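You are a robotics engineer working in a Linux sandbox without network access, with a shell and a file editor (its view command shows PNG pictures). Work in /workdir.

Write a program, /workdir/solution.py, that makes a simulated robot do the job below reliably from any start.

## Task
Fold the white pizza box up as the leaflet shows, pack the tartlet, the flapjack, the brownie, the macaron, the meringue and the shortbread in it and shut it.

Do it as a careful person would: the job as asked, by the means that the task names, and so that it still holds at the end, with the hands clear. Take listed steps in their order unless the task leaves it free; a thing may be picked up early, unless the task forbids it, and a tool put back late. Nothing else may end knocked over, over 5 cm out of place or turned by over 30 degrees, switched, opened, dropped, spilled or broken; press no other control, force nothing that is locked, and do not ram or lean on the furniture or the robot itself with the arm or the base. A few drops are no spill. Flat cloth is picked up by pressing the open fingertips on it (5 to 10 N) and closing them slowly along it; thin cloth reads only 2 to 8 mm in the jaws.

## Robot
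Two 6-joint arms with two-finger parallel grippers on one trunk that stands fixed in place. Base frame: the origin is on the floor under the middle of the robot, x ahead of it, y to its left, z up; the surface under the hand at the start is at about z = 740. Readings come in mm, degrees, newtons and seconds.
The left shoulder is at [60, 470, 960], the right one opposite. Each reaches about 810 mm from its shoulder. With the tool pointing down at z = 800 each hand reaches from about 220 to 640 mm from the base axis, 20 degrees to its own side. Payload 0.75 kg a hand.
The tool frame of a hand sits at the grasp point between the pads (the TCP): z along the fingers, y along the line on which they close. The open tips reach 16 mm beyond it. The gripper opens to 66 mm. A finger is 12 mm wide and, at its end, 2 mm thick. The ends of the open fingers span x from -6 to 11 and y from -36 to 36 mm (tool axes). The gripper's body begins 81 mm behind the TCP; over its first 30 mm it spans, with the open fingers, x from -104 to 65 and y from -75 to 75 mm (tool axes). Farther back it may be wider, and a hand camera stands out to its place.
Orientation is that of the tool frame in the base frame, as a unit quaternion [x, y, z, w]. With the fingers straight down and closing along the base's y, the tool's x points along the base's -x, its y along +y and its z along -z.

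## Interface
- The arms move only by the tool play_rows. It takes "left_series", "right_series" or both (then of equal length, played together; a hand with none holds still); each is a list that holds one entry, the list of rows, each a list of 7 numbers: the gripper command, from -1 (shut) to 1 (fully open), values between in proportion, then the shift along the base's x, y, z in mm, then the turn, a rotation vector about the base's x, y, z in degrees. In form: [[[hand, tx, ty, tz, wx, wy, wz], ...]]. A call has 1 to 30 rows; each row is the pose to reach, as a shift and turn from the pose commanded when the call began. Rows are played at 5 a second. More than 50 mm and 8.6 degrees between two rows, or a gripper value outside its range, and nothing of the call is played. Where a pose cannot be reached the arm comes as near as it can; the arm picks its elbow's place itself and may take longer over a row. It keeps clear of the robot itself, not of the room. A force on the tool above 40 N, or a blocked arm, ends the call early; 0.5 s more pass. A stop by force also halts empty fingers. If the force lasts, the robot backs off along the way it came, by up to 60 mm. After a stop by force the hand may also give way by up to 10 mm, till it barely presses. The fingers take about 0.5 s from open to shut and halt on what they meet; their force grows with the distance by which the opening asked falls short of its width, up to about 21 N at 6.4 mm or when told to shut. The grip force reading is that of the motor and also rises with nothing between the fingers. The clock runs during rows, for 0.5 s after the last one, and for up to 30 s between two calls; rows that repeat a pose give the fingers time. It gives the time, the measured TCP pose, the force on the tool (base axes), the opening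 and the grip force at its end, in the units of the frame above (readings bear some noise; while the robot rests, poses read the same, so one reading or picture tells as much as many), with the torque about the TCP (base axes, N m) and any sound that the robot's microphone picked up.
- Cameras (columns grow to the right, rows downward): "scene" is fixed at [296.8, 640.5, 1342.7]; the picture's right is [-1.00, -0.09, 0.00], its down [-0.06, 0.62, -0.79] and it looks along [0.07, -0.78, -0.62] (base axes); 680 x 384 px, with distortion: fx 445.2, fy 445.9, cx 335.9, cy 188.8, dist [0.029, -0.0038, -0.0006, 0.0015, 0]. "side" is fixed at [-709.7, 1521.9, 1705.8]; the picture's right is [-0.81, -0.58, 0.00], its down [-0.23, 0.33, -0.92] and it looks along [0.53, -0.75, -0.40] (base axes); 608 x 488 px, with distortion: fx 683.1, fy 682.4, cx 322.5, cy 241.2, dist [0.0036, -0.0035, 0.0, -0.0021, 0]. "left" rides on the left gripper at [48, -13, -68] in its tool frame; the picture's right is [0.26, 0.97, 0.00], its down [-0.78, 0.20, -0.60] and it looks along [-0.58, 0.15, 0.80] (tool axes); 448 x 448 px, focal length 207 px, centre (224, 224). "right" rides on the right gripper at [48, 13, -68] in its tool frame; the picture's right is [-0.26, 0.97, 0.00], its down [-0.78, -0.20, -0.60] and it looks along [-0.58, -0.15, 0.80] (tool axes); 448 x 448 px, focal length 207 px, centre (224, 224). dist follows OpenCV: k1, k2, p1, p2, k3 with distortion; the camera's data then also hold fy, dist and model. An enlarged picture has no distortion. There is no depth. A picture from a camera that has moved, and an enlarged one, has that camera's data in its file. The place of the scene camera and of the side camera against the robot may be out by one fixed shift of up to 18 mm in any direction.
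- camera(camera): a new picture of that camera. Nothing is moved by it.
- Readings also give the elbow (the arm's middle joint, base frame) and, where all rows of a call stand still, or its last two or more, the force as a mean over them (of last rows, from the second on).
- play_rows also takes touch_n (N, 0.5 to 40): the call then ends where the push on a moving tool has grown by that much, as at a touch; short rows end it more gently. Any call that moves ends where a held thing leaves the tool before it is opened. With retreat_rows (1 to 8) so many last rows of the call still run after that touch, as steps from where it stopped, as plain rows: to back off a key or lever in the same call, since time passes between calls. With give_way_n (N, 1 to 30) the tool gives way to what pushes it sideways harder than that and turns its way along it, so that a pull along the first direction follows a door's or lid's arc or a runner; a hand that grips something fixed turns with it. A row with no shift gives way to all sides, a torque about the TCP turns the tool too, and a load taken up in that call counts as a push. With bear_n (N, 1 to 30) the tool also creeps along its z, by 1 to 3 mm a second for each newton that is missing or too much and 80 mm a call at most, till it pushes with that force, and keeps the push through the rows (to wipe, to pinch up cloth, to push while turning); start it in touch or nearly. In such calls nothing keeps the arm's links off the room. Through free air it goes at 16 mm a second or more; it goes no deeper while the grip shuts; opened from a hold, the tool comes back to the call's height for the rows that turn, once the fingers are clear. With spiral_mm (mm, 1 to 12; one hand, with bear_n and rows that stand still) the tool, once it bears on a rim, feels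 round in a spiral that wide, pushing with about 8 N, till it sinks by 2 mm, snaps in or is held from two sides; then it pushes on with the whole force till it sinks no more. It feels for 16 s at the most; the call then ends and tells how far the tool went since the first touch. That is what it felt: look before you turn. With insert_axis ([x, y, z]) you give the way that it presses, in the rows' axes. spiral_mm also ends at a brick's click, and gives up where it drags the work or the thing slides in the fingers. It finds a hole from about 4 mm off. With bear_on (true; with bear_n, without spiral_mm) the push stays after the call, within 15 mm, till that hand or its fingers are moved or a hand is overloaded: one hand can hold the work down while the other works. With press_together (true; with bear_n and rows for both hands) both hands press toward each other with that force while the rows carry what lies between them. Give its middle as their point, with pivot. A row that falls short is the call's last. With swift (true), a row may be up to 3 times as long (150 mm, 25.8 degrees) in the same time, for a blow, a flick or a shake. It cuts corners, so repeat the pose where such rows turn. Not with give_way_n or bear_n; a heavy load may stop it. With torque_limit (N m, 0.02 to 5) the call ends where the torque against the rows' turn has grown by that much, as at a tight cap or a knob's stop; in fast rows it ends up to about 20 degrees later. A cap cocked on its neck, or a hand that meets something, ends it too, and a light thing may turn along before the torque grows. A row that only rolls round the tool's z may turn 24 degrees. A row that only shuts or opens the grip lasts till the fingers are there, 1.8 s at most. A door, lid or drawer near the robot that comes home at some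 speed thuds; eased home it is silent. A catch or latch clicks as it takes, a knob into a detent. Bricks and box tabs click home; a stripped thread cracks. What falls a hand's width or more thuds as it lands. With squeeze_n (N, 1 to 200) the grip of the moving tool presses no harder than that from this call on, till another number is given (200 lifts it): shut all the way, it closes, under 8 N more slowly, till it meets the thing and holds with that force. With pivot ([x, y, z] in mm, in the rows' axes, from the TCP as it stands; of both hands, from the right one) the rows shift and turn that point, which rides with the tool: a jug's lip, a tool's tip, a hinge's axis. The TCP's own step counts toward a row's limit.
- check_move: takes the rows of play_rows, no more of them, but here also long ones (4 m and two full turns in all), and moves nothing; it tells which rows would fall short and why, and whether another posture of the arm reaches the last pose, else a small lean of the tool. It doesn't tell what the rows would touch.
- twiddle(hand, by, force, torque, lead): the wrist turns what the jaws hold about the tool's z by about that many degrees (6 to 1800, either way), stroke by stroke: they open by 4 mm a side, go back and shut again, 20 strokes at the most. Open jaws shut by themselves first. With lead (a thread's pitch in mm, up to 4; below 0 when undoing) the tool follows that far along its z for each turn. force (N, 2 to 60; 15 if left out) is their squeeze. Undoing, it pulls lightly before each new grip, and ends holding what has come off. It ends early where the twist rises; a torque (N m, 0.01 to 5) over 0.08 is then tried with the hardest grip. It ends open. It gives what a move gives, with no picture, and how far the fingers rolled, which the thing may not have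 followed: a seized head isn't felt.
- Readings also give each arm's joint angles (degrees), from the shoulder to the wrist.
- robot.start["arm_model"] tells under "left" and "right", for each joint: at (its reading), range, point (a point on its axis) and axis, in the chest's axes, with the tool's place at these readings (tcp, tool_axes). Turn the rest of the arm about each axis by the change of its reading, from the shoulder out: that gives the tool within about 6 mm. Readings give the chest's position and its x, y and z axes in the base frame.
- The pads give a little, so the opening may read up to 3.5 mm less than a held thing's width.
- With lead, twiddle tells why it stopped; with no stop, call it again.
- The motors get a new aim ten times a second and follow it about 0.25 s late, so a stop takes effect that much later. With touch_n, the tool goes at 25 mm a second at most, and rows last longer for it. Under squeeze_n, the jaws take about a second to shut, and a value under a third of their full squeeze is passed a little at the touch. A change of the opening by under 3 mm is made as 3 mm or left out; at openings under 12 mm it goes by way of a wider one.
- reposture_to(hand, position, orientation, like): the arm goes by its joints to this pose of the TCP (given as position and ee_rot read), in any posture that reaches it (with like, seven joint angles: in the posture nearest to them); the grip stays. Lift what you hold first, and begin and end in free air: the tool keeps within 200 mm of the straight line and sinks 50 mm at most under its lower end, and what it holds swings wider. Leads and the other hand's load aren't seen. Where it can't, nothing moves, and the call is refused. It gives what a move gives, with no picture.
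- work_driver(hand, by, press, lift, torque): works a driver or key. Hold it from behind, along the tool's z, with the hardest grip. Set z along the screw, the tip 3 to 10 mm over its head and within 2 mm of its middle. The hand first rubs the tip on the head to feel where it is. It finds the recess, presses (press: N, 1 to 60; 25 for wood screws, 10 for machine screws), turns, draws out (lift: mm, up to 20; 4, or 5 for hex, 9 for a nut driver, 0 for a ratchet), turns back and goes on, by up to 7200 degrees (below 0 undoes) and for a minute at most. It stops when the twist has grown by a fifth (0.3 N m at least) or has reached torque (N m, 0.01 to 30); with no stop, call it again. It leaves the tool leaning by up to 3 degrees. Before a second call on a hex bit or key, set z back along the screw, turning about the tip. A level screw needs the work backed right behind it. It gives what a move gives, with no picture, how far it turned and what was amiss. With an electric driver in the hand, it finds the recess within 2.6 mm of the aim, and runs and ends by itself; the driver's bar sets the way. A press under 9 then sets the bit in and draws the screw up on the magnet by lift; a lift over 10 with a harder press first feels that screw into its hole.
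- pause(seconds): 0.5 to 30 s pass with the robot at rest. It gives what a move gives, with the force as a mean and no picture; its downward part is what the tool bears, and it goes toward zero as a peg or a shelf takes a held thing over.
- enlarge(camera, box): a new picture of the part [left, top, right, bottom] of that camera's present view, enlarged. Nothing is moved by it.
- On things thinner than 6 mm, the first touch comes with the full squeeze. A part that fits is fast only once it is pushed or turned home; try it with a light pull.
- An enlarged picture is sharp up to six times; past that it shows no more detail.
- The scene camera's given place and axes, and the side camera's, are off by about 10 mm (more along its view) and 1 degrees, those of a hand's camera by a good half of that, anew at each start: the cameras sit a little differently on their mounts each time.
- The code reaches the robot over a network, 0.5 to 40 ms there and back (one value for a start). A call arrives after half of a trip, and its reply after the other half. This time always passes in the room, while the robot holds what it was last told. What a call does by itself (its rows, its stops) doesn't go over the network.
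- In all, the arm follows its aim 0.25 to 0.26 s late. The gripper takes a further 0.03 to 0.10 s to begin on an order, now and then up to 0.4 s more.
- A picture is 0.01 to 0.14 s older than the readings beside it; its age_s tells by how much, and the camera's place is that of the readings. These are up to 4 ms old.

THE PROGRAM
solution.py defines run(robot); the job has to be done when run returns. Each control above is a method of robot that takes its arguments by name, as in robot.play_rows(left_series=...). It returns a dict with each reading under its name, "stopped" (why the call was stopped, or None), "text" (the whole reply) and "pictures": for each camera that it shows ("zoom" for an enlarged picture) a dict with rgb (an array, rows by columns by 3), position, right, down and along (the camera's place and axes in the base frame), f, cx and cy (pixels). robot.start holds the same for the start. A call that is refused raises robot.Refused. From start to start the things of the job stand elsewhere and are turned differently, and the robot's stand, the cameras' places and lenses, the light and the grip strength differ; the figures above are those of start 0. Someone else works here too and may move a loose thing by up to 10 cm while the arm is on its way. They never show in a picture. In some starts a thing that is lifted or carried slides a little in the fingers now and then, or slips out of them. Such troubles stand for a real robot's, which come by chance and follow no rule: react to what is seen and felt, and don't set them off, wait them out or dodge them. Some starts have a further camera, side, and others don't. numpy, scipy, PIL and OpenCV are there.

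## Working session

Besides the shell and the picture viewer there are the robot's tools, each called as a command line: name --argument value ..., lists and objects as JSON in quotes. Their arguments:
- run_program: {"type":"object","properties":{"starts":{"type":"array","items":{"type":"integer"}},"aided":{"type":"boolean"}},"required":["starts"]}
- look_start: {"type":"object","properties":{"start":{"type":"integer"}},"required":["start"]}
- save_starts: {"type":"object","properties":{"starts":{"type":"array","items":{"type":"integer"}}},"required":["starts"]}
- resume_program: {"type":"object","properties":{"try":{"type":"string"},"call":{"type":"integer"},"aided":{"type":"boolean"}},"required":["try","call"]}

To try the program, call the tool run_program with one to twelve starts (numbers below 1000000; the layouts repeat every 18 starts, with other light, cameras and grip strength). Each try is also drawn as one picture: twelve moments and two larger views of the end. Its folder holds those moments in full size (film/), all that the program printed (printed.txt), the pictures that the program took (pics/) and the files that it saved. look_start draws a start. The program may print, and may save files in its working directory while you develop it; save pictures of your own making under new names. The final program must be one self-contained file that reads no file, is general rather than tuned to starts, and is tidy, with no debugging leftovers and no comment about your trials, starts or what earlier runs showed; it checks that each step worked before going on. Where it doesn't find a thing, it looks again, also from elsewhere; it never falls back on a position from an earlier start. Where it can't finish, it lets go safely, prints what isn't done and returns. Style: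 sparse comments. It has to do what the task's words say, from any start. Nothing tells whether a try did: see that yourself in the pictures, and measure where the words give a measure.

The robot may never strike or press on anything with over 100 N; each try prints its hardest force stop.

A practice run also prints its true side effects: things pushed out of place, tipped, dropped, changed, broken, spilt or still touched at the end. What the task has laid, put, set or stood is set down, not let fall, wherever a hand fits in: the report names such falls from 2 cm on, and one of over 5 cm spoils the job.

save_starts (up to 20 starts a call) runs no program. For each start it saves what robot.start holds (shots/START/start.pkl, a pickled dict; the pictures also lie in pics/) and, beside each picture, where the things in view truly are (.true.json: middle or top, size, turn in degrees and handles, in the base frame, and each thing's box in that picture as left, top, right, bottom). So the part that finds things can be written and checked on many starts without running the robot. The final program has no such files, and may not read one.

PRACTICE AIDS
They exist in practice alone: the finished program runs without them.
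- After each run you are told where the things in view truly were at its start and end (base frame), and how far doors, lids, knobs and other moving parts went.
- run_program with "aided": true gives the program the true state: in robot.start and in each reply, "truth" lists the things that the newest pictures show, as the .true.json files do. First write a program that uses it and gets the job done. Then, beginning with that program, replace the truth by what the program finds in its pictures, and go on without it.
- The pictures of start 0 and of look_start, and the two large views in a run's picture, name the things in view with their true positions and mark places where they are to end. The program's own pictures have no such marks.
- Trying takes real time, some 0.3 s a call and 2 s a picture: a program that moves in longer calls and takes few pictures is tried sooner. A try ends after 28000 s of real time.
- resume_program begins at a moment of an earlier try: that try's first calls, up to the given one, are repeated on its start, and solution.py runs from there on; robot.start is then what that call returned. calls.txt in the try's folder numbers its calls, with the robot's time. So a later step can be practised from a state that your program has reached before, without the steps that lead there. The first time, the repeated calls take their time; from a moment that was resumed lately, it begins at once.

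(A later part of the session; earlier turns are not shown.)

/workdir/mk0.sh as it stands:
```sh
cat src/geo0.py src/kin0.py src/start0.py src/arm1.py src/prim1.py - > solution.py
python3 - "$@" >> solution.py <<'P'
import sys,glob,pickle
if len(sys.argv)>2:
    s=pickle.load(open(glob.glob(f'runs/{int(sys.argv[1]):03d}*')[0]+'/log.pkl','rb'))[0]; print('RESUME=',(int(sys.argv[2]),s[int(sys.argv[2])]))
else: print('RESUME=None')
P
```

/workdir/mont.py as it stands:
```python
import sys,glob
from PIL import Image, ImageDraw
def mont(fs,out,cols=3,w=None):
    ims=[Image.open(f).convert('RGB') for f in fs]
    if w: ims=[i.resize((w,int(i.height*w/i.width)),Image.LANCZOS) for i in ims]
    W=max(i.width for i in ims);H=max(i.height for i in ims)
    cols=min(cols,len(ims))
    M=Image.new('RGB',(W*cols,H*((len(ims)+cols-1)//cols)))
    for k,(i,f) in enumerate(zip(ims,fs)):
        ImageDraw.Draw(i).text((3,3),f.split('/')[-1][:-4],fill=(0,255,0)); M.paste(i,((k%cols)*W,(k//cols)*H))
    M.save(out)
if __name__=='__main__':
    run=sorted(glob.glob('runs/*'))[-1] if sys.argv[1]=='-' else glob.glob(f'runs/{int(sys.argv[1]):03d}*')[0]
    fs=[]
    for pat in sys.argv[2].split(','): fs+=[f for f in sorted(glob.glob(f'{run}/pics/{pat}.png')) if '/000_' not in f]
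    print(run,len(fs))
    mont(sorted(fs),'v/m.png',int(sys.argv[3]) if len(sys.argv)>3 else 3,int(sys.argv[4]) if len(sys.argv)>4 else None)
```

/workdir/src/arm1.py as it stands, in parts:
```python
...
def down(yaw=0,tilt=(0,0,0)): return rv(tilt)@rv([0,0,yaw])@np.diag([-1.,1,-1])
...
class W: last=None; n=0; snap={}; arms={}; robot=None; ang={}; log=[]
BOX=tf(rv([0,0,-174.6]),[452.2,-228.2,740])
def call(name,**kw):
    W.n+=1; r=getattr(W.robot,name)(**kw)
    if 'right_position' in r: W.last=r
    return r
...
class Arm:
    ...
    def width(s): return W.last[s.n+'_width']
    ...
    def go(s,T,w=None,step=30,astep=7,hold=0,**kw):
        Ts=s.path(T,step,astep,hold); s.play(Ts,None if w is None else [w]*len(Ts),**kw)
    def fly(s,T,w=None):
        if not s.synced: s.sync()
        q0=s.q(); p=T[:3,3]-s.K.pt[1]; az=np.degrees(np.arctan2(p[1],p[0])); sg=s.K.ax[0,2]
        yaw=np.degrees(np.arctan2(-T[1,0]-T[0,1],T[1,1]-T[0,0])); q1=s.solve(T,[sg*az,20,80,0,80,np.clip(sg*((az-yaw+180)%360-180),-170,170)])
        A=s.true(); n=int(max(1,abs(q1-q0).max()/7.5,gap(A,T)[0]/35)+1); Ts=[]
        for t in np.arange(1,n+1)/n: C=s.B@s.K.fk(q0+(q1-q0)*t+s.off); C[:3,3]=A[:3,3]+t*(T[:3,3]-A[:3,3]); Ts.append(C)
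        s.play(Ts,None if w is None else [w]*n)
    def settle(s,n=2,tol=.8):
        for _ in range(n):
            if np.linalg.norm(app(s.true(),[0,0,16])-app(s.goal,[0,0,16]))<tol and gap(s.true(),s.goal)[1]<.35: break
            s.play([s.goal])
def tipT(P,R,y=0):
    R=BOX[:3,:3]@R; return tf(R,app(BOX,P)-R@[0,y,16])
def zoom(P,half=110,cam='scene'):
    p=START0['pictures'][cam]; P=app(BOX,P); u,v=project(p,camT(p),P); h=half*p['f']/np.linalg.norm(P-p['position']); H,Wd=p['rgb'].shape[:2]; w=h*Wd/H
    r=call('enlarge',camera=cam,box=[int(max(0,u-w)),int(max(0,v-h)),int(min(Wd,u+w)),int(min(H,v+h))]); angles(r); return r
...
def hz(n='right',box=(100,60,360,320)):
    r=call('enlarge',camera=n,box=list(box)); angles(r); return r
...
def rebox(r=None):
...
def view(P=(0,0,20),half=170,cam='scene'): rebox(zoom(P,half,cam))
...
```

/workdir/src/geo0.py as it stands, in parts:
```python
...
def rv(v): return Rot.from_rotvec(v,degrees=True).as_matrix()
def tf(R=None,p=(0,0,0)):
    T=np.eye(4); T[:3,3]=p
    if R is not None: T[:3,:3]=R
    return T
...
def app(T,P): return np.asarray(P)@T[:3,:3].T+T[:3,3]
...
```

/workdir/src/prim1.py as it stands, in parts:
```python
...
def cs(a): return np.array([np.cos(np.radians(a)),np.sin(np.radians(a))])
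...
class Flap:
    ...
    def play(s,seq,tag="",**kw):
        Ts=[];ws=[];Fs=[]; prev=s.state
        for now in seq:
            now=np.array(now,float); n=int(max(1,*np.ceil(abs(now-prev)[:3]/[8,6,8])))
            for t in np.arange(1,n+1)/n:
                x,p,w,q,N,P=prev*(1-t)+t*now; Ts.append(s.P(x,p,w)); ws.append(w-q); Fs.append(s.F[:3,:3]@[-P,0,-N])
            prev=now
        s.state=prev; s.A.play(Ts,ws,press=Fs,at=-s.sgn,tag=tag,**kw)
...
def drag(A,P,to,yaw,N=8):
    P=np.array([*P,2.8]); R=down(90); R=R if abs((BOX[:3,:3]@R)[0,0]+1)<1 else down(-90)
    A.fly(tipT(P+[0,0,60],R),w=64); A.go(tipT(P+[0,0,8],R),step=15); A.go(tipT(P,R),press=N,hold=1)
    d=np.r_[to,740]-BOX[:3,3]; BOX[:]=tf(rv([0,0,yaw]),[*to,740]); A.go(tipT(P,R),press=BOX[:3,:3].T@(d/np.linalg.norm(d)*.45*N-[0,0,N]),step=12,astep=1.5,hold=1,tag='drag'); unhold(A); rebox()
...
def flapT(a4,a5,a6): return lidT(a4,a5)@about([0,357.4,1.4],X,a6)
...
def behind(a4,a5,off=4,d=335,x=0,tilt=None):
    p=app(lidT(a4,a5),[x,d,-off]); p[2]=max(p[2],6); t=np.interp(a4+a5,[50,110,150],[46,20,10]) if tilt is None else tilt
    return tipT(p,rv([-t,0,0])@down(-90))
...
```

View /workdir/v/lay.png

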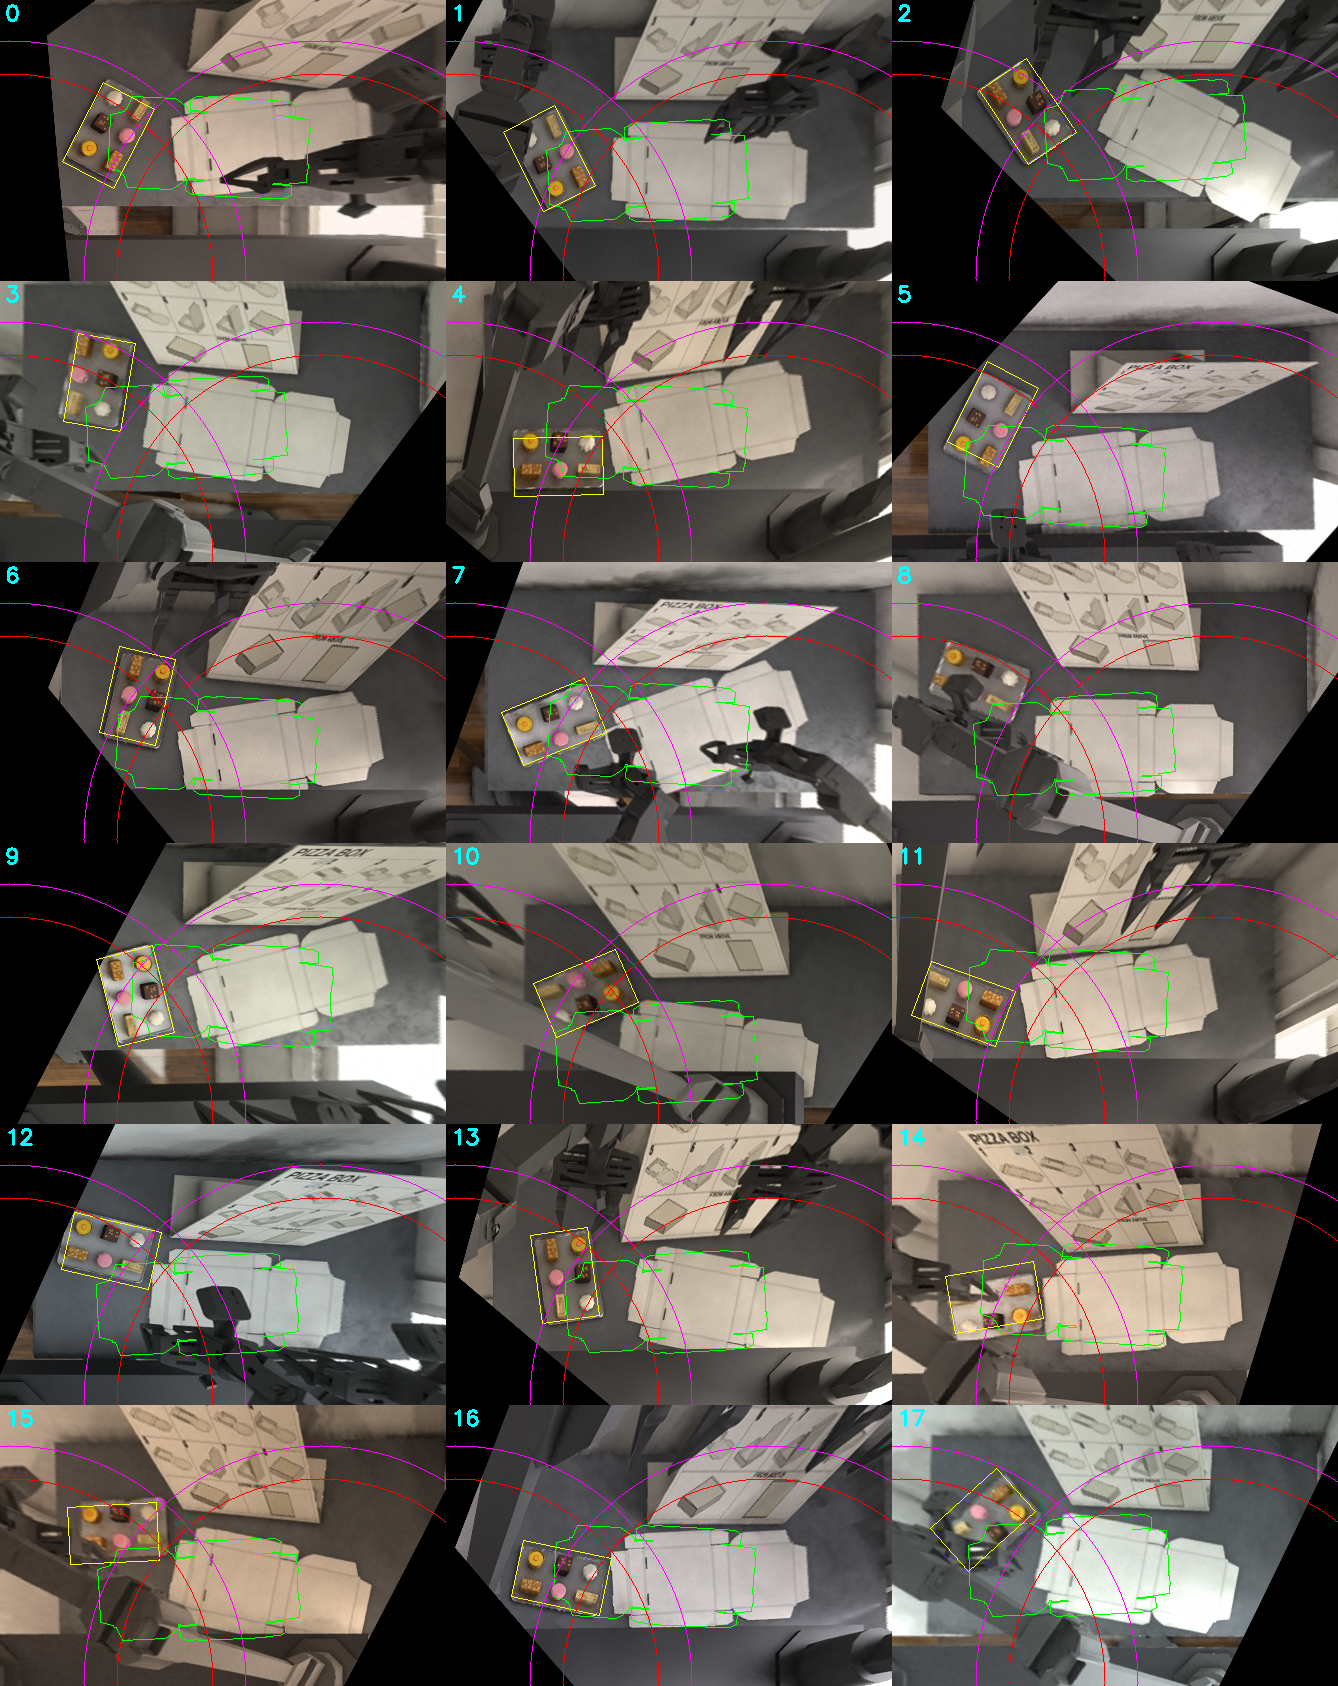

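```bash
cd /workdir; sh mk0.sh 75 807 <<'E'
def main(R,L):
    L.go(tipT([10,0,110],rv([0,12,0])@rv([35,0,0])@down(-90))); L.fly(tf(down(-60),[330,170,900]),w=66)
    R.go(tf(None,[0,0,150])@R.goal); R.fly(tipT([0,30,260],down(90)),w=64); drag(R,(0,0),(385,-55),180); R.go(tipT([0,0,270],down(90))); R.fly(tf(down(60),[330,-350,1020]))
    P={'tartlet':(434,248,None,50,(58,22)),'brownie':(510,208,-123,44,(0,22)),'macaron':(471,135,None,42,(-58,22)),'meringue':(586,167,None,44,(-58,-52)),'flapjack':(395,176,-30,32,(0,-52)),'shortbread':(547,95,-32,26,(55,-52))}
    for k,(x,y,yaw,w,s) in P.items():
        p=np.array([x,y,747.]); q=app(BOX,[*s,5.8]); sh=np.array([60,470,0])
        az=lambda v:np.degrees(np.arctan2(v[1]-470,v[0]-60))
        t=max(5,max(np.degrees(np.arcsin(np.clip((np.hypot(*(v-sh)[:2])-590)/216,0,1))) for v in (p,q)))
        a=az(p) if yaw is None else az(p)+((yaw-az(p)+45)%90-45 if k=='brownie' else (yaw-az(p)+90)%180-90)
        b=az(q) if k not in('flapjack','shortbread') else -85
        G=lambda v,a,z=0,t=t:tf(rv([0,0,a])@rv([0,-t,0])@down(0),v+[0,0,z+5*cs(t)[1]])@tf(None,[0,0,-16])
        print(k,round(t),round(a),round(b)); wo=min(66,w+22)
        L.fly(G(p,a,70),w=wo); call('camera',camera='left'); L.go(G(p,a,25),step=20); L.settle(); L.go(G(p,a),step=8); L.settle(1)
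        L.play([G(p,a)]*9,[0]*9,squeeze_n=4,tag='grip'); L.go(G(p,a,70),step=15,tag='lift'); call('camera',camera='left')
        L.go(G(q,b,70),tag='over'); L.go(G(q,b,12),step=15); L.settle(); L.go(G(q,b,-1),step=4,hold=1,tag='down')
        wd=L.width()+9; L.play([G(q,b,-1)]*3,[wd]*3,squeeze_n=200,tag='open'); L.go(G(q,b,-1)@tf(None,[0,0,-30]),step=10); L.go(G(q,b,90))
    r=zoom((0,0,20),150); print([(t['name'],np.round(app(np.linalg.inv(BOX),t['centre'])),t.get('tilt')) for t in r['truth'] if t['name'] in P])
E
```

```text
(no output)
```

resume_program --try "075_start0" --call 807 --aided true

```text
start 0: the program ran to its end; ended at 1323 s after 120 calls; force stops 0; side effects: tb macaron was dropped, not set down; macaron was let fall 6 cm into its place; picture: runs/077_start0/film.png
truly, at the start (base frame, mm): white pizza box middle [452.0, -228.0, 741.0], turned -175.0 degrees; tartlet middle [434.0, 248.0, 753.0], turned -114.0 degrees; white pizza box inside top [452.0, -230.0, 743.0], turned -175.0 degrees; flapjack middle [395.0, 176.0, 753.0], turned -30.0 degrees; brownie middle [510.0, 208.0, 754.0], turned -123.0 degrees; macaron middle [471.0, 135.0, 754.0], turned -111.0 degrees; meringue middle [586.0, 167.0, 754.0], turned -25.0 degrees; shortbread middle [547.0, 95.0, 752.0], turned -32.0 degrees; white pizza box right front ear middle [315.0, -108.0, 741.0], turned to -0.0 degrees (shut 90.0, open 0.0); white pizza box right side middle [327.0, -240.0, 741.0], turned to 0.0 degrees (shut 90.0, open 0.0); white pizza box front wall middle [440.0, -98.0, 741.0], turned to -0.0 degrees (shut 90.0, open 0.0); small baking tray middle [490.0, 171.0, 744.0], turned -118.0 degrees; white pizza box wall top middle [437.0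, -70.0, 741.0], turned to 0.0 degrees (shut 90.0, open 0.0); white pizza box inner wall middle [435.0, -44.0, 741.0], turned to 0.0 degrees (shut 90.0, open 0.0); white pizza box right back ear middle [339.0, -369.0, 741.0], turned to 0.0 degrees (shut 90.0, open 0.0); white pizza box left front ear middle [564.0, -84.0, 741.0], turned to -0.0 degrees (shut 90.0, open 0.0)
truly, at the end (base frame, mm): white pizza box middle [384.0, -49.0, 741.0], turned 179.0 degrees; tartlet middle [333.0, -72.0, 752.0], turned -150.0 degrees; white pizza box inside top [384.0, -51.0, 743.0], turned 179.0 degrees; flapjack middle [380.0, -8.0, 767.0], turned -93.0 degrees; brownie middle [394.0, -76.0, 753.0], turned -152.0 degrees; macaron middle [402.0, 9.0, 753.0], turned -47.0 degrees; meringue middle [447.0, -4.0, 753.0], turned -46.0 degrees; shortbread middle [331.0, 0.0, 751.0], turned -84.0 degrees; white pizza box wall top middle [386.0, 55.0, 790.0], turned to 79.2 degrees (shut 90.0, open 0.0); white pizza box lid flap middle [378.0, -323.0, 933.0], turned to 78.2 degrees (shut 90.0, open 0.0); white pizza box inner wall middle [386.0, 51.0, 767.0], turned to 99.8 degrees (shut 90.0, open 0.0); white pizza box right side middle [282.0, -47.0, 766.0], turned to 88.7 degrees (shut 90.0, open 0.0); white pizza box front wall middle [386.0, 58.0, 766.0], turned to 89.5 degrees (shut 90.0, open 0.0); white pizza box left front ear middle [459.0, 53.0, 766.0], turned to 89.7 degrees (shut 90.0, open 0.0); white pizza box right back ear middle [306.0, -145.0, 766.0], turned to 102.8 degrees (shut 90.0, open 0.0); white pizza box left side middle [486.0, -51.0, 766.0], turned to 88.6 degrees (shut 90.0, open 0.0)
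truly, parts that move: white pizza box right front ear turns from 90 (shut) to 0 (open) degrees: -0 at the start, -0 to -0 on the way, -0 at the end; white pizza box right side turns from 90 (shut) to 0 (open) degrees: 0 at the start, 0 to 88.7 on the way, 88.7 at the end; white pizza box front wall turns from 90 (shut) to 0 (open) degrees: -0 at the start, -0 to 89.5 on the way, 89.5 at the end; white pizza box wall top turns from 90 (shut) to 0 (open) degrees: 0 at the start, 0 to 79.2 on the way, 79.2 at the end; white pizza box inner wall turns from 90 (shut) to 0 (open) degrees: 0 at the start, 0 to 99.8 on the way, 99.8 at the end; white pizza box right back ear turns from 90 (shut) to 0 (open) degrees: 0 at the start, 0 to 102.9 on the way, 102.8 at the end; white pizza box left front ear turns from 90 (shut) to 0 (open) degrees: -0 at the start, -0 to 89.7 on the way, 89.7 at the end; white pizza box lid flap turns from 90 (shut) to 0 (open) degrees: 78.2 at the start, 78.2 to 78.2 on the way, 78.2 at the end
2 l over [63 22 73] e [ 5.1  0.3 -3.3] 1.0 F [ 3 -6  0] w 48.3 5.2 
#836 l down [57 23  7] e [-1.2  1.2  1.8] 0.4 F [ 0 -3  3] w 48.3 4.0 
#837 l open [58 21  5] e [ 0.  -0.8 -0.1] 0.2 F [ 1 -4  2] w 57.0 0.1 
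brownie 12 -33 -59
#847 l grip [-123 -264    7] e [-0.1 -2.1 -0.7] 0.6 F [-3  2  0] w 39.4 2.6 
#848 l lift [-123 -264   77] e [ 0.2 -1.5 -1.1] 0.4 F [ 0 -1 -2] w 38.4 2.6 
#850 l over [ 3 23 76] e [ 2.5  0.9 -1. ] 0.6 F [ 3 -4  0] w 38.4 2.7 
#854 l down [ 0 23  6] e [ 0.2  0.9 -0.1] 0.5 F [ 4 -5  2] w 38.4 2.8 
#855 l open [-2 25  7] e [-1.5  2.7  0.8] 0.6 F [-3  5 -2] w 47.4 0.0 
macaron 21 -39 -55
#863 l grip [ -82 -191    6] e [ 1.6 -1.5 -2.6] 0.4 F [-2  1  0] w 40.6 4.8 
#864 l lift [ -85 -188   79] e [-1.   1.  -0.2] 0.0 F [ 0  0 -2] w 40.6 4.8 
#866 l over [-58   4  75] e [  0.5 -18.3  -2.6] 0.9 F [ 1 -3  0] w 15.0 0.3 stopped in row 8 (left hand): the held thing left the tool; the comman
#870 l down [-61  29  19] e [-2.9  7.  12.5] 2.3 F [ 3 -5  0] w 0.0 16.3 
#871 l open [-55  20   5] e [ 3.3 -2.4 -1.5] 0.5 F [ 1 -1  0] w 9.9 0.1 
meringue 5 -30 -51
#882 l grip [-198 -221    9] e [ 0.4 -0.2  1.6] 0.1 F [-2  1  0] w 42.6 3.1 
#883 l lift [-198 -221   79] e [ 0.3 -0.   1.9] 0.1 F [-1  1 -1] w 42.6 3.2 
#885 l over [-54 -49  78] e [3.5 3.5 1.4] 0.6 F [ 5 -5  0] w 42.6 3.5 
#889 l down [-57 -49   8] e [1.1 2.8 2.7] 0.6 F [1 1 8] w 42.2 3.3 
#890 l open [-55 -52   2] e [ 3.4  0.4 -3.1] 0.6 F [ 2 -3  2] w 51.2 0.0 
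flapjack 5 -30 -85
#900 l grip [  -8 -229    8] e [-0.6  1.3  0.6] 0.3 F [0 0 0] w 31.4 4.1 
#901 l lift [  -6 -232   79] e [ 1.8 -1.5  1.5] 0.2 F [ 1  0 -2] w 31.4 4.1 
#903 l over [  0 -51  76] e [ 0.3  1.3 -0.5] 0.4 F [ 3 -4  0] w 31.4 4.2 
#907 l down [ -2 -49  21] e [-1.7  2.8 16. ] 0.8 F [ 3 -6 22] w 31.4 3.8 
#908 l open [ -2 -46  21] e [-2.1  5.6 15.6] 1.6 F [ 5 -6 23] w 39.0 0.1 
shortbread 7 -32 -85
#918 l grip [-161 -147   14] e [-1.6  1.8  6.9] 0.3 F [ 4 -3  1] w 25.9 3.0 
#919 l lift [-160 -149   75] e [-0.1  0.6 -2.2] 0.1 F [-2  0 -1] w 25.9 2.9 
#921 l over [ 57 -49  77] e [1.7 2.7 1. ] 0.6 F [-3  5 -1] w 25.9 3.1 
#923 l down [ 54 -51  10] e [-0.5  0.9  4.4] 0.3 F [ 0 -1  4] w 25.9 2.6 
#924 l open [ 55 -52   3] e [ 0.4 -0.4 -2. ] 0.1 F [0 0 1] w 34.9 0.2 
    {}
[('tartlet', array([54., 18., 12.]), 0), ('flapjack', array([  7., -46.,  27.]), 33), ('brownie', array([-7., 22., 13.]), 0), ('macaron', array([-15., -63.,  13.]), 180), ('meringue', array([-60., -50.,  13.]), 0), ('shortbread', array([ 56., -54.,  11.]), 0)]
```

```bash
cd /workdir; head -12 runs/077_start0/printed.txt; python3 mont.py 77 '*left' 4 380
```

```text
#816 r drag [0 0 3] e [ 0.2 -0.5  0.6] 0.4 F [-4 -1  5] w 65.0 1.1 
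    {'back wall': 38.4}
    box [387.2 -54.2] -180.0 5
tartlet 5 -31 -64
#829 l grip [ -47 -303    7] e [-0.6 -0.6 -0.2] 0.3 F [ 2 -1  2] w 48.3 4.7 
#830 l lift [ -46 -303   75] e [ 1.  -0.8 -2.7] 0.5 F [ 0  0 -3] w 48.3 4.5 
#832 l over [63 22 73] e [ 5.1  0.3 -3.3] 1.0 F [ 3 -6  0] w 48.3 5.2 
#836 l down [57 23  7] e [-1.2  1.2  1.8] 0.4 F [ 0 -3  3] w 48.3 4.0 
#837 l open [58 21  5] e [ 0.  -0.8 -0.1] 0.2 F [ 1 -4  2] w 57.0 0.1 
brownie 12 -33 -59
#847 l grip [-123 -264    7] e [-0.1 -2.1 -0.7] 0.6 F [-3  2  0] w 39.4 2.6 
#848 l lift [-123 -264   77] e [ 0.2 -1.5 -1.1] 0.4 F [ 0 -1 -2] w 38.4 2.6 
runs/077_start0 12
```

View /workdir/v/m.png

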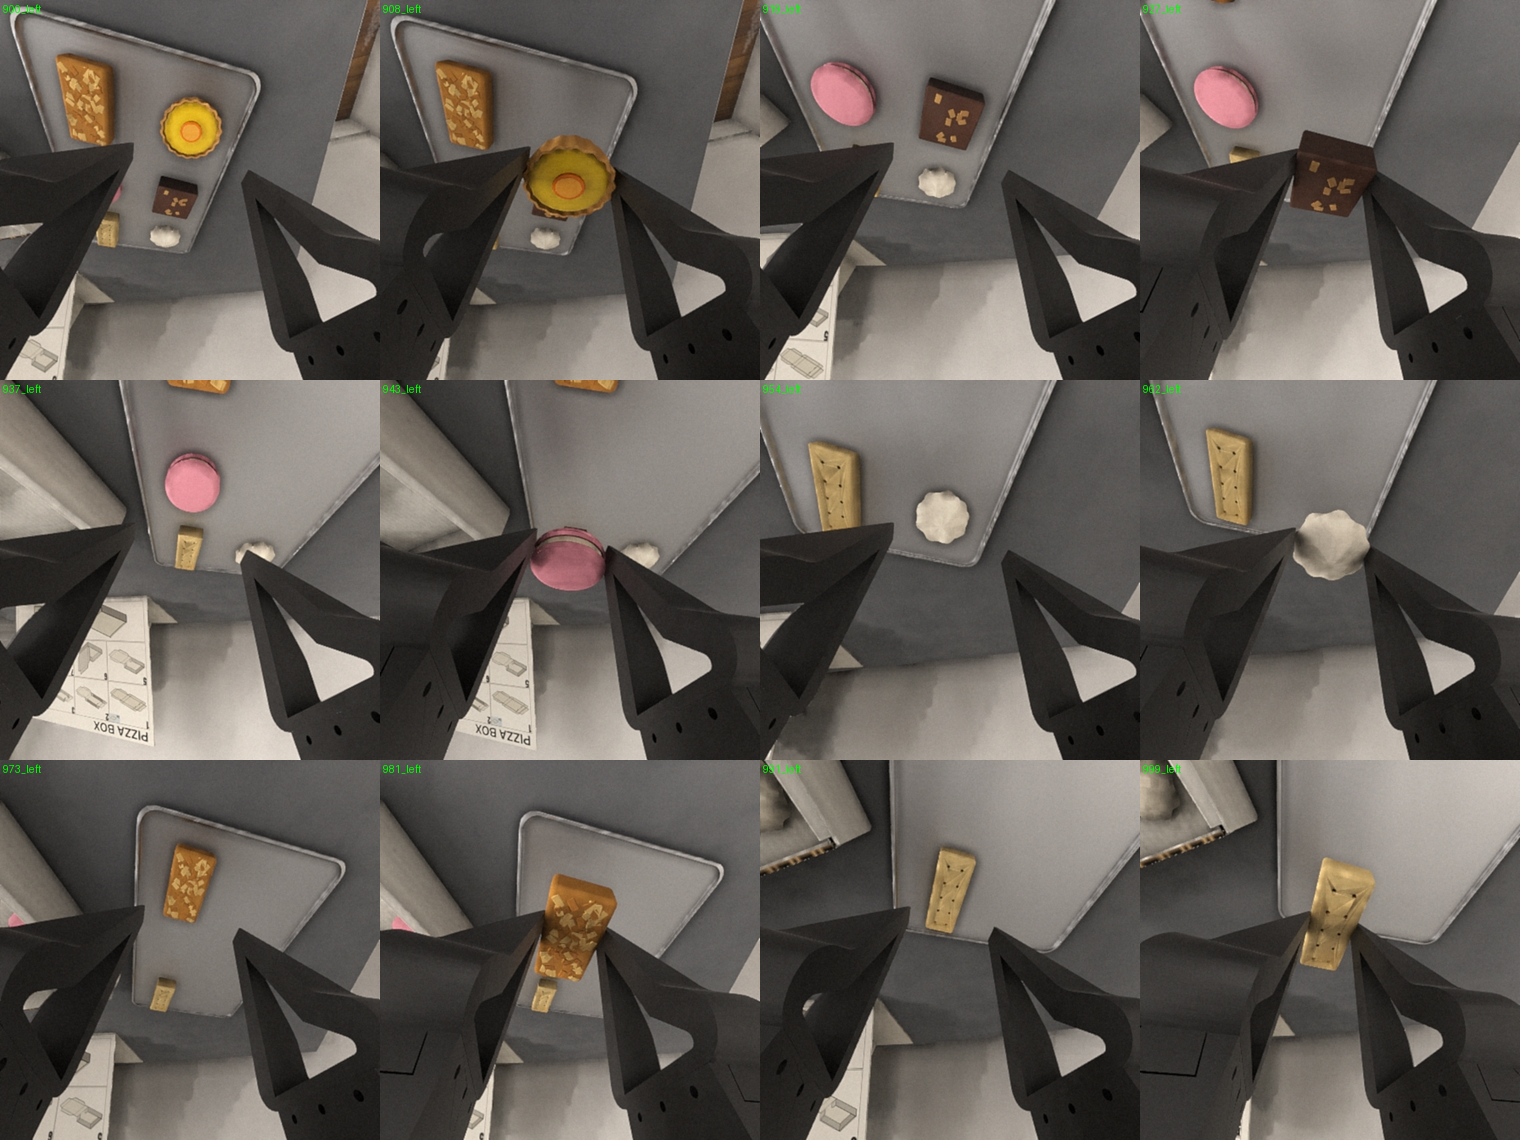

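```bash
cd /workdir; sh mk0.sh 77 864 <<'E'
def main(R,L):
    p=np.array([471,135,747.]); q=app(BOX,[-58,22,5.8]); t=21
    G=lambda v,a,z=0,t=t:tf(rv([0,0,a])@rv([0,-t,0])@down(0),v+[0,0,z+5*cs(t)[1]])@tf(None,[0,0,-16])
    for i in range(4): r=call('pause',seconds=2); print(L.width(),r['left_finger_force'])
    hz('left',(120,100,330,310))
    for k in np.linspace(.2,1,5):
        L.go(G(p+(q-p)*k,-39-16*k,70),tag='over')
    hz('left',(120,100,330,310))
    print(W.last['text'][:600])
E
```

```text
(no output)
```

resume_program --try "077_start0" --call 864 --aided true

```text
start 0: the program ran to its end; ended at 1263 s after 11 calls; force stops 0; side effects: tb macaron is still touched; picture: runs/078_start0/film.png
truly, at the start (base frame, mm): white pizza box middle [452.0, -228.0, 741.0], turned -175.0 degrees; tartlet middle [434.0, 248.0, 753.0], turned -114.0 degrees; white pizza box inside top [452.0, -230.0, 743.0], turned -175.0 degrees; flapjack middle [395.0, 176.0, 753.0], turned -30.0 degrees; brownie middle [510.0, 208.0, 754.0], turned -123.0 degrees; macaron middle [471.0, 135.0, 754.0], turned -111.0 degrees; meringue middle [586.0, 167.0, 754.0], turned -25.0 degrees; shortbread middle [547.0, 95.0, 752.0], turned -32.0 degrees; white pizza box right front ear middle [315.0, -108.0, 741.0], turned to -0.0 degrees (shut 90.0, open 0.0); white pizza box right side middle [327.0, -240.0, 741.0], turned to 0.0 degrees (shut 90.0, open 0.0); white pizza box front wall middle [440.0, -98.0, 741.0], turned to -0.0 degrees (shut 90.0, open 0.0); small baking tray middle [490.0, 171.0, 744.0], turned -118.0 degrees; white pizza box wall top middle [437.0, -70.0, 741.0], turned to 0.0 degrees (shut 90.0, open 0.0); white pizza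 box inner wall middle [435.0, -44.0, 741.0], turned to 0.0 degrees (shut 90.0, open 0.0); white pizza box right back ear middle [339.0, -369.0, 741.0], turned to 0.0 degrees (shut 90.0, open 0.0); white pizza box left front ear middle [564.0, -84.0, 741.0], turned to -0.0 degrees (shut 90.0, open 0.0)
truly, at the end (base frame, mm): white pizza box middle [376.0, -53.0, 741.0], turned -179.0 degrees; tartlet middle [327.0, -79.0, 752.0], turned -147.0 degrees; white pizza box inside top [376.0, -55.0, 743.0], turned -179.0 degrees; flapjack middle [395.0, 176.0, 753.0], turned -30.0 degrees; brownie middle [388.0, -79.0, 753.0], turned -149.0 degrees; macaron middle [446.0, -79.0, 827.0], turned -128.0 degrees; meringue middle [586.0, 167.0, 754.0], turned -25.0 degrees; shortbread middle [547.0, 95.0, 752.0], turned -32.0 degrees; white pizza box left side middle [478.0, -51.0, 766.0], turned to 88.7 degrees (shut 90.0, open 0.0); white pizza box lid flap middle [381.0, -323.0, 936.0], turned to 78.2 degrees (shut 90.0, open 0.0); white pizza box left back ear middle [453.0, -157.0, 766.0], turned to 85.2 degrees (shut 90.0, open 0.0); white pizza box wall top middle [374.0, 51.0, 790.0], turned to 79.2 degrees (shut 90.0, open 0.0); white pizza box back wall middle [378.0, -179.0, 756.0], turned to 36.9 degrees (shut 90.0, open 0.0); white pizza box inner wall middle [375.0, 47.0, 767.0], turned to 99.8 degrees (shut 90.0, open 0.0); white pizza box front wall middle [374.0, 54.0, 766.0], turned to 89.5 degrees (shut 90.0, open 0.0); white pizza box right back ear middle [302.0, -151.0, 766.0], turned to 102.9 degrees (shut 90.0, open 0.0)
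truly, parts that move: white pizza box right front ear turns from 90 (shut) to 0 (open) degrees: -0 at the start, -0 to -0 on the way, -0 at the end; white pizza box right side turns from 90 (shut) to 0 (open) degrees: 0 at the start, 0 to 88.7 on the way, 88.7 at the end; white pizza box front wall turns from 90 (shut) to 0 (open) degrees: -0 at the start, -0 to 89.5 on the way, 89.5 at the end; white pizza box wall top turns from 90 (shut) to 0 (open) degrees: 0 at the start, 0 to 79.2 on the way, 79.2 at the end; white pizza box inner wall turns from 90 (shut) to 0 (open) degrees: 0 at the start, 0 to 99.8 on the way, 99.8 at the end; white pizza box right back ear turns from 90 (shut) to 0 (open) degrees: 0 at the start, 0 to 102.9 on the way, 102.9 at the end; white pizza box left front ear turns from 90 (shut) to 0 (open) degrees: -0 at the start, -0 to -0 on the way, -0 at the end; white pizza box lid flap turns from 90 (shut) to 0 (open) degrees: 78.2 at the start, 78.2 to 78.2 on the way, 78.2 at the end
40.6 4.9
40.6 4.8
40.6 4.6
40.6 4.6
    {'lid': 10.7}
#870 l over [ -77 -147   76] e [ 1.6  0.2 -2.8] 0.2 F [ 2 -2  0] w 40.6 4.3 
#871 l over [ -73 -105   76] e [ 0.9 -0.4 -1.9] 0.2 F [ 4 -3  0] w 40.6 4.1 
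#872 l over [-66 -61  78] e [2.  1.3 0.2] 0.3 F [ 3 -3  0] w 40.6 5.2 
#873 l over [-63 -21  79] e [ 0.6 -0.8  0.9] 0.1 F [ 3 -4  0] w 40.6 4.3 
#874 l over [-57  22  78] e [0.9 0.4 0.2] 0.4 F [ 3 -5 -1] w 40.6 4.7 
    {'back wall': 36.9}
time: 1263.3
left_position: [443.4, -66.0, 835.1]
left_ee_rot: [0.475, 0.864, -0.082, 0.148]
left_ft_force: [-3.3, 4.9, -0.9]
left_torque: [0.0, 0.01, 0.03]
left_width: 40.6
left_finger_force: 4.7
left_joint angles: [54.0, 62.4, 0.0, 31.9, 1.4, 66.2, -4.0]
left_elbow: [232.2, 233.2, 1046.0]
right_position: [325.8, -353.9, 1022.4]
right_ee_rot: [-0.497, 0.867, 0.04, -0.017]
right_ft_force: [0.8, 0.7, 0.4]
right_torque: [0.0, -0.01, -0.02]
right_width: 64.3
right_finger_force: 0.0
right_joint angles: [20.7, -10.8, 0.0, 109.3, 4.2, 84.1, -39.5]
right_elbow: [61.8, -469.0, 1265.9]
left joints allo
```

```bash
cd /workdir; sh mk0.sh 77 864 <<'E'
def main(R,L):
    p=np.array([471,135,747.]); q=app(BOX,[-58,22,5.8]); t=21
    G=lambda v,a,z=0,t=t:tf(rv([0,0,a])@rv([0,-t,0])@down(0),v+[0,0,z+5*cs(t)[1]])@tf(None,[0,0,-16])
    call('pause',seconds=3)
    for k in range(4):
        L.go(G(q,-55,70),tag='over'); 
        if W.last['stopped']: break
        L.go(G(p,-39,70),tag='back')
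        if W.last['stopped']: break
    hz('left',(120,100,330,310))
E
```

```text
(no output)
```

resume_program --try "077_start0" --call 864 --aided true

```text
start 0: the program ran to its end; ended at 1269 s after 10 calls; force stops 0; side effects: tb macaron is still touched; picture: runs/079_start0/film.png
truly, at the start (base frame, mm): white pizza box middle [452.0, -228.0, 741.0], turned -175.0 degrees; tartlet middle [434.0, 248.0, 753.0], turned -114.0 degrees; white pizza box inside top [452.0, -230.0, 743.0], turned -175.0 degrees; flapjack middle [395.0, 176.0, 753.0], turned -30.0 degrees; brownie middle [510.0, 208.0, 754.0], turned -123.0 degrees; macaron middle [471.0, 135.0, 754.0], turned -111.0 degrees; meringue middle [586.0, 167.0, 754.0], turned -25.0 degrees; shortbread middle [547.0, 95.0, 752.0], turned -32.0 degrees; white pizza box right front ear middle [315.0, -108.0, 741.0], turned to -0.0 degrees (shut 90.0, open 0.0); white pizza box right side middle [327.0, -240.0, 741.0], turned to 0.0 degrees (shut 90.0, open 0.0); white pizza box front wall middle [440.0, -98.0, 741.0], turned to -0.0 degrees (shut 90.0, open 0.0); small baking tray middle [490.0, 171.0, 744.0], turned -118.0 degrees; white pizza box wall top middle [437.0, -70.0, 741.0], turned to 0.0 degrees (shut 90.0, open 0.0); white pizza box inner wall middle [435.0, -44.0, 741.0], turned to 0.0 degrees (shut 90.0, open 0.0); white pizza box right back ear middle [339.0, -369.0, 741.0], turned to 0.0 degrees (shut 90.0, open 0.0); white pizza box left front ear middle [564.0, -84.0, 741.0], turned to -0.0 degrees (shut 90.0, open 0.0)
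truly, at the end (base frame, mm): white pizza box middle [376.0, -53.0, 741.0], turned -179.0 degrees; tartlet middle [327.0, -79.0, 752.0], turned -147.0 degrees; white pizza box inside top [376.0, -55.0, 743.0], turned -179.0 degrees; flapjack middle [395.0, 176.0, 753.0], turned -30.0 degrees; brownie middle [388.0, -79.0, 753.0], turned -149.0 degrees; macaron middle [474.0, 136.0, 822.0], turned -114.0 degrees; meringue middle [586.0, 167.0, 754.0], turned -25.0 degrees; shortbread middle [547.0, 95.0, 752.0], turned -32.0 degrees; small baking tray middle [490.0, 171.0, 744.0], turned -118.0 degrees; white pizza box lid flap middle [381.0, -323.0, 936.0], turned to 78.2 degrees (shut 90.0, open 0.0); white pizza box wall top middle [374.0, 51.0, 790.0], turned to 79.2 degrees (shut 90.0, open 0.0); white pizza box front wall middle [374.0, 54.0, 766.0], turned to 89.5 degrees (shut 90.0, open 0.0); white pizza box inner wall middle [375.0, 47.0, 767.0], turned to 99.8 degrees (shut 90.0, open 0.0); white pizza box right lid wing middle [284.0, -256.0, 861.0], turned to 94.0 degrees (shut 90.0, open 0.0); white pizza box lid middle [380.0, -267.0, 845.0], turned to 10.7 degrees (shut 90.0, open 0.0); white pizza box left side middle [478.0, -51.0, 766.0], turned to 88.7 degrees (shut 90.0, open 0.0)
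truly, parts that move: white pizza box right front ear turns from 90 (shut) to 0 (open) degrees: -0 at the start, -0 to -0 on the way, -0 at the end; white pizza box right side turns from 90 (shut) to 0 (open) degrees: 0 at the start, 0 to 0 on the way, 0 at the end; white pizza box front wall turns from 90 (shut) to 0 (open) degrees: -0 at the start, -0 to 89.5 on the way, 89.5 at the end; white pizza box wall top turns from 90 (shut) to 0 (open) degrees: 0 at the start, 0 to 79.2 on the way, 79.2 at the end; white pizza box inner wall turns from 90 (shut) to 0 (open) degrees: 0 at the start, 0 to 99.8 on the way, 99.8 at the end; white pizza box right back ear turns from 90 (shut) to 0 (open) degrees: 0 at the start, 0 to 102.9 on the way, 102.9 at the end; white pizza box left front ear turns from 90 (shut) to 0 (open) degrees: -0 at the start, -0 to -0 on the way, -0 at the end; white pizza box lid flap turns from 90 (shut) to 0 (open) degrees: 78.2 at the start, 78.2 to 78.2 on the way, 78.2 at the end
#866 l over [-55  24  75] e [ 2.9  1.6 -2.8] 0.6 F [ 4 -5  0] w 40.6 5.0 
#867 l back [ -84 -191   77] e [-0.1 -1.4 -1.5] 0.4 F [-3  3 -1] w 40.6 4.9 
#868 l over [-57  24  75] e [ 1.3  1.9 -2.2] 0.4 F [ 4 -5  0] w 40.6 4.5 
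#869 l back [ -82 -190   77] e [ 1.7 -0.5 -2.1] 0.5 F [-3  2 -1] w 40.6 4.3 
#870 l over [-54  24  77] e [ 3.7  2.  -0.3] 0.4 F [ 4 -5  0] w 40.6 4.8 
#871 l back [ -84 -191   77] e [-0.6 -2.1 -2.2] 0.6 F [-3  3 -1] w 40.6 5.3 
#872 l over [-53  22  75] e [ 4.6 -0.5 -2.6] 0.4 F [ 3 -6 -1] w 40.6 5.0 
#873 l back [ -86 -191   76] e [-1.7 -1.9 -3. ] 0.3 F [-3  3 -1] w 40.6 5.2 
    {'lid': 10.7}
```

```bash
cd /workdir; python3 -c "import pickle;print(sorted(pickle.load(open('runs/077_start0/log.pkl','rb'))[0])[-3:])"; sh mk0.sh 77 926 <<'E'
def main(R,L):
    def big(): rebox(call('enlarge',camera='side',box=[290,240,410,336]))
    big()
    Rl=rv([0,10,0])@rv([35,0,0])@down(-90); y=-102
    L.fly(tipT([0,y,85],Rl),w=0); L.go(tipT([0,y,60],Rl),step=10); L.settle(); L.go(tipT([0,y,54],Rl),press=14,hold=1,tag='top')
    R.go(tf(None,[0,-100,0])@R.goal); R.fly(tf(None,[0,0,120])@behind(35,10,60,335),w=0); R.go(behind(35,10,60,335)); R.go(behind(35,10,4,335),step=10)
    for seg in (np.linspace((35,10,335),(88,14,335),12),np.linspace((90,16,330),(90,35,290),8),np.linspace((90,38,280),(90,62,215),10)):
        R.play([behind(a,b,4,d) for a,b,d in seg],tag='push')
    big(); a=62
    L.go(tipT([0,y,66],Rl),hold=1,tag='up'); L.go(tipT([0,-135,80],Rl))
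    def lid(t):
        nonlocal a
        for _ in range(2):
            e=t-W.ang['lid']-(W.ang['back wall']-90)
            if abs(e)<1: break
            a+=e; R.go(behind(90,a,4,215),step=8,hold=1,tag='push'); big()
    lid(74)
    def face(a5,a6,r): return tipT(app(flapT(90,a5,a6),[0,357.4+r,0])+[0,-4,0],Rl)
    L.play([face(74,a,30) for a in np.linspace(68,104,9)],tag='flap'); L.settle(); big()
    for t,r in ((78,28),(81,20)):
        L.go(face(t,103,r),tag='flap'); lid(t); big()
    L.go(tipT([0,-135,80],Rl),step=8); big()
    if W.ang['lid flap']<83: return
    for t,F in ((4,2),(8,4),(10,8)):
        R.go(behind(90,a+t,4,215),press=[0,0,-F],step=8,hold=1,tag='press'); big()
    call('pause',seconds=10); big()
    R.go(behind(90,75,8,215),step=3); big(); R.go(behind(90,90,110,215)); big(); call('pause',seconds=20); big(); view((0,0,30),150)
E
```

```text
[924, 925, 926]
```

resume_program --try "077_start0" --call 926 --aided true

```text
start 0: the program ran to its end; ended at 1401 s after 54 calls; force stops 0; side effects: tb macaron was dropped, not set down; macaron was let fall 7 cm into its place; picture: runs/080_start0/film.png
truly, at the start (base frame, mm): white pizza box middle [452.0, -228.0, 741.0], turned -175.0 degrees; tartlet middle [434.0, 248.0, 753.0], turned -114.0 degrees; white pizza box inside top [452.0, -230.0, 743.0], turned -175.0 degrees; flapjack middle [395.0, 176.0, 753.0], turned -30.0 degrees; brownie middle [510.0, 208.0, 754.0], turned -123.0 degrees; macaron middle [471.0, 135.0, 754.0], turned -111.0 degrees; meringue middle [586.0, 167.0, 754.0], turned -25.0 degrees; shortbread middle [547.0, 95.0, 752.0], turned -32.0 degrees; white pizza box right front ear middle [315.0, -108.0, 741.0], turned to -0.0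 degrees (shut 90.0, open 0.0); white pizza box right side middle [327.0, -240.0, 741.0], turned to 0.0 degrees (shut 90.0, open 0.0); white pizza box front wall middle [440.0, -98.0, 741.0], turned to -0.0 degrees (shut 90.0, open 0.0); small baking tray middle [490.0, 171.0, 744.0], turned -118.0 degrees; white pizza box wall top middle [437.0, -70.0, 741.0], turned to 0.0 degrees (shut 90.0, open 0.0); white pizza box inner wall middle [435.0, -44.0, 741.0], turned to 0.0 degrees (shut 90.0, open 0.0); white pizza box right back ear middle [339.0, -369.0, 741.0], turned to 0.0 degrees (shut 90.0, open 0.0); white pizza box left front ear middle [564.0, -84.0, 741.0], turned to -0.0 degrees (shut 90.0, open 0.0)
truly, at the end (base frame, mm): white pizza box middle [384.0, -49.0, 741.0], turned 179.0 degrees; tartlet middle [334.0, -73.0, 752.0], turned -149.0 degrees; white pizza box inside top [384.0, -51.0, 743.0], turned 179.0 degrees; flapjack middle [384.0, -1.0, 752.0], turned -84.0 degrees; brownie middle [394.0, -75.0, 753.0], turned -151.0 degrees; macaron middle [450.0, -75.0, 753.0], turned -129.0 degrees; meringue middle [447.0, -3.0, 753.0], turned -46.0 degrees; shortbread middle [332.0, -2.0, 751.0], turned -85.0 degrees; white pizza box wall top middle [386.0, 55.0, 790.0], turned to 79.1 degrees (shut 90.0, open 0.0); white pizza box front wall middle [386.0, 58.0, 766.0], turned to 89.5 degrees (shut 90.0, open 0.0); white pizza box lid flap middle [386.0, 48.0, 772.0], turned to 90.8 degrees (shut 90.0, open 0.0); white pizza box inner wall middle [386.0, 51.0, 767.0], turned to 99.9 degrees (shut 90.0, open 0.0); white pizza box lid middle [384.0, -54.0, 790.0], turned to 89.3 degrees (shut 90.0, open 0.0); small baking tray middle [490.0, 171.0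, 744.0], turned -118.0 degrees; white pizza box back wall middle [382.0, -155.0, 766.0], turned to 90.2 degrees (shut 90.0, open 0.0); white pizza box right back ear middle [307.0, -145.0, 766.0], turned to 102.9 degrees (shut 90.0, open 0.0)
truly, parts that move: white pizza box right front ear turns from 90 (shut) to 0 (open) degrees: -0 at the start, -0 to 89.6 on the way, 89.6 at the end; white pizza box right side turns from 90 (shut) to 0 (open) degrees: 0 at the start, 0 to 88.7 on the way, 88.7 at the end; white pizza box front wall turns from 90 (shut) to 0 (open) degrees: -0 at the start, -0 to 89.8 on the way, 89.5 at the end; white pizza box wall top turns from 90 (shut) to 0 (open) degrees: 0 at the start, 0 to 79.2 on the way, 79.1 at the end; white pizza box inner wall turns from 90 (shut) to 0 (open) degrees: 0 at the start, 0 to 99.9 on the way, 99.9 at the end; white pizza box right back ear turns from 90 (shut) to 0 (open) degrees: 0 at the start, 0 to 103.3 on the way, 102.9 at the end; white pizza box left front ear turns from 90 (shut) to 0 (open) degrees: -0 at the start, -0 to -0 on the way, -0 at the end; white pizza box lid flap turns from 90 (shut) to 0 (open) degrees: 78.2 at the start, 78.1 to 103.4 on the way, 90.8 at the end
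    {}
    box [383.6 -48.4] 179.2 4
#933 l top [   4 -105   49] e [ 3.7 -2.7 -5.3] 0.8 F [ 2 -2 14] w 0.0 16.5 
#938 r push [  2  75 228] e [ 1.6 -0.6  0.9] 0.1 F [ 3  3 -1] w 0.0 16.6 
#939 r push [ -3  33 165] e [-2.9 -0.   1.9] 0.7 F [2 3 1] w 0.0 16.4 
#940 r push [ 2 55 84] e [ 1.6 -0.6  1.5] 0.4 F [ 0 -1  3] w 0.0 16.5 
    {'lid': 57.4, 'back wall': 90.5}
    box [384.  -48.4] 178.9 3
#942 l up [   1 -101   66] e [ 1.4  1.5 -0.1] 0.3 F [ 0  0 -2] w 0.0 16.0 
#944 r push [-1 48 66] e [-0.7 -0.6 -0.9] 0.3 F [3 4 1] w 0.0 16.0 
    {'lid': 74.8, 'left back ear': 90.1}
    box [384.3 -48.4] 179.2 3
#946 r push [ 0 49 69] e [0.2 0.4 0.3] 0.6 F [ 0  0 -1] w 0.0 16.7 
    {'lid': 72.1}
    box [384.3 -48.4] 179.2 3
#948 l flap [ -3 -99  72] e [-2.6 -4.4 -3.3] 0.5 F [ 1 -4  1] w 0.0 16.0 
    {'lid flap': 103.4, 'back wall': 89.8}
    box [384.3 -48.4] 179.2 3
#952 l flap [  1 -98  62] e [ 1.  -1.1 -1.5] 0.3 F [-1 -1  2] w 0.0 16.3 
#953 r push [-1 47 69] e [-1.  -0.3  6.4] 0.5 F [ 1  5 12] w 0.0 16.8 
    {'lid flap': 94.2, 'lid': 72.7, 'back wall': 90.6, 'left back ear': 90.8}
    box [384.3 -48.4] 179.2 3
#955 r push [ 0 45 55] e [-0.4 -0.9 -2.3] 0.2 F [-2  0  4] w 0.0 16.2 
    {'lid flap': 92.2, 'lid': 87.3, 'back wall': 90.0, 'left back ear': 89.6}
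    box [384.  -48.7] 178.9 3
    {}
    box [384.  -48.7] 178.9 3
#958 l flap [  1 -94  64] e [1.2 3.7 2.3] 0.5 F [ 0 -1 -2] w 0.0 16.6 
#959 r push [ 0 47 63] e [-0.1 -0.3 -1.1] 0.2 F [-2 -2 -2] w 0.0 16.7 
    {'lid flap': 91.9, 'lid': 87.8}
    box [384.  -49.1] 178.9 3
#961 r push [-1 50 70] e [-0.7  0.5 -0.6] 0.1 F [-3 -3 -1] w 0.0 16.3 
    {}
    box [384.  -49.1] 178.9 3
    {}
    box [384.  -49.1] 178.9 3
    {}
    box [384.  -49.1] 178.9 3
#966 r press [-1 51 63] e [-0.5  2.5 -3.9] 0.4 F [1 0 0] w 0.0 16.4 
    {}
    box [384.  -49.1] 178.9 3
#968 r press [ 1 51 55] e [ 1.   3.5 -7.4] 0.8 F [1 2 1] w 0.0 16.6 
    {}
    box [384.  -49.1] 178.9 3
#970 r press [ 1 51 54] e [ 1.   3.8 -7. ] 0.8 F [2 2 5] w 0.0 17.1 
    {'lid': 88.5, 'back wall': 90.1, 'lid flap': 91.4, 'left back ear': 89.8}
    box [384.  -49.1] 178.9 3
    {'lid': 89.1, 'back wall': 90.5, 'lid flap': 91.1, 'right back ear': 103.3, 'left back ear': 90.1}
    box [384.  -48.7] 178.9 3
    {'lid': 89.3, 'lid flap': 90.8, 'back wall': 90.2, 'right back ear': 102.9, 'left back ear': 89.7}
    box [384.  -48.7] 178.9 3
    {}
    box [384.  -48.7] 178.9 3
    {}
    box [384.  -48.7] 178.9 3
    {}
    box [384.  -48.7] 178.9 3
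```

```bash
cd /workdir; sh mk0.sh 77 864 <<'E'
def main(R,L):
    p=np.array([471,135,747.]); q=app(BOX,[-58,22,5.8]); t=21
    G=lambda v,a,z=0,t=t:tf(rv([0,0,a])@rv([0,-t,0])@down(0),v+[0,0,z+5*cs(t)[1]])@tf(None,[0,0,-16])
    for k in np.linspace(.1,1,10):
        L.go(G(p+(q-p)*k,-39-16*k,70),tag='over'); print(W.last['time'])
        if W.last['stopped']: break
    print(W.last['text'][:100],W.last['stopped'])
E
grep -n -E "^(86[0-9]) " runs/077_start0/calls.txt
```

```text
860:860 1242.2 s play_rows
861:861 1243.5 s play_rows
862:862 1244.3 s play_rows
863:863 1246.6 s play_rows
864:864 1248.2 s play_rows
865:865 1248.2 s camera
866:866 1251.3 s play_rows
867:867 1252.7 s play_rows
868:868 1253.4 s play_rows
869:869 1254.1 s play_rows
```

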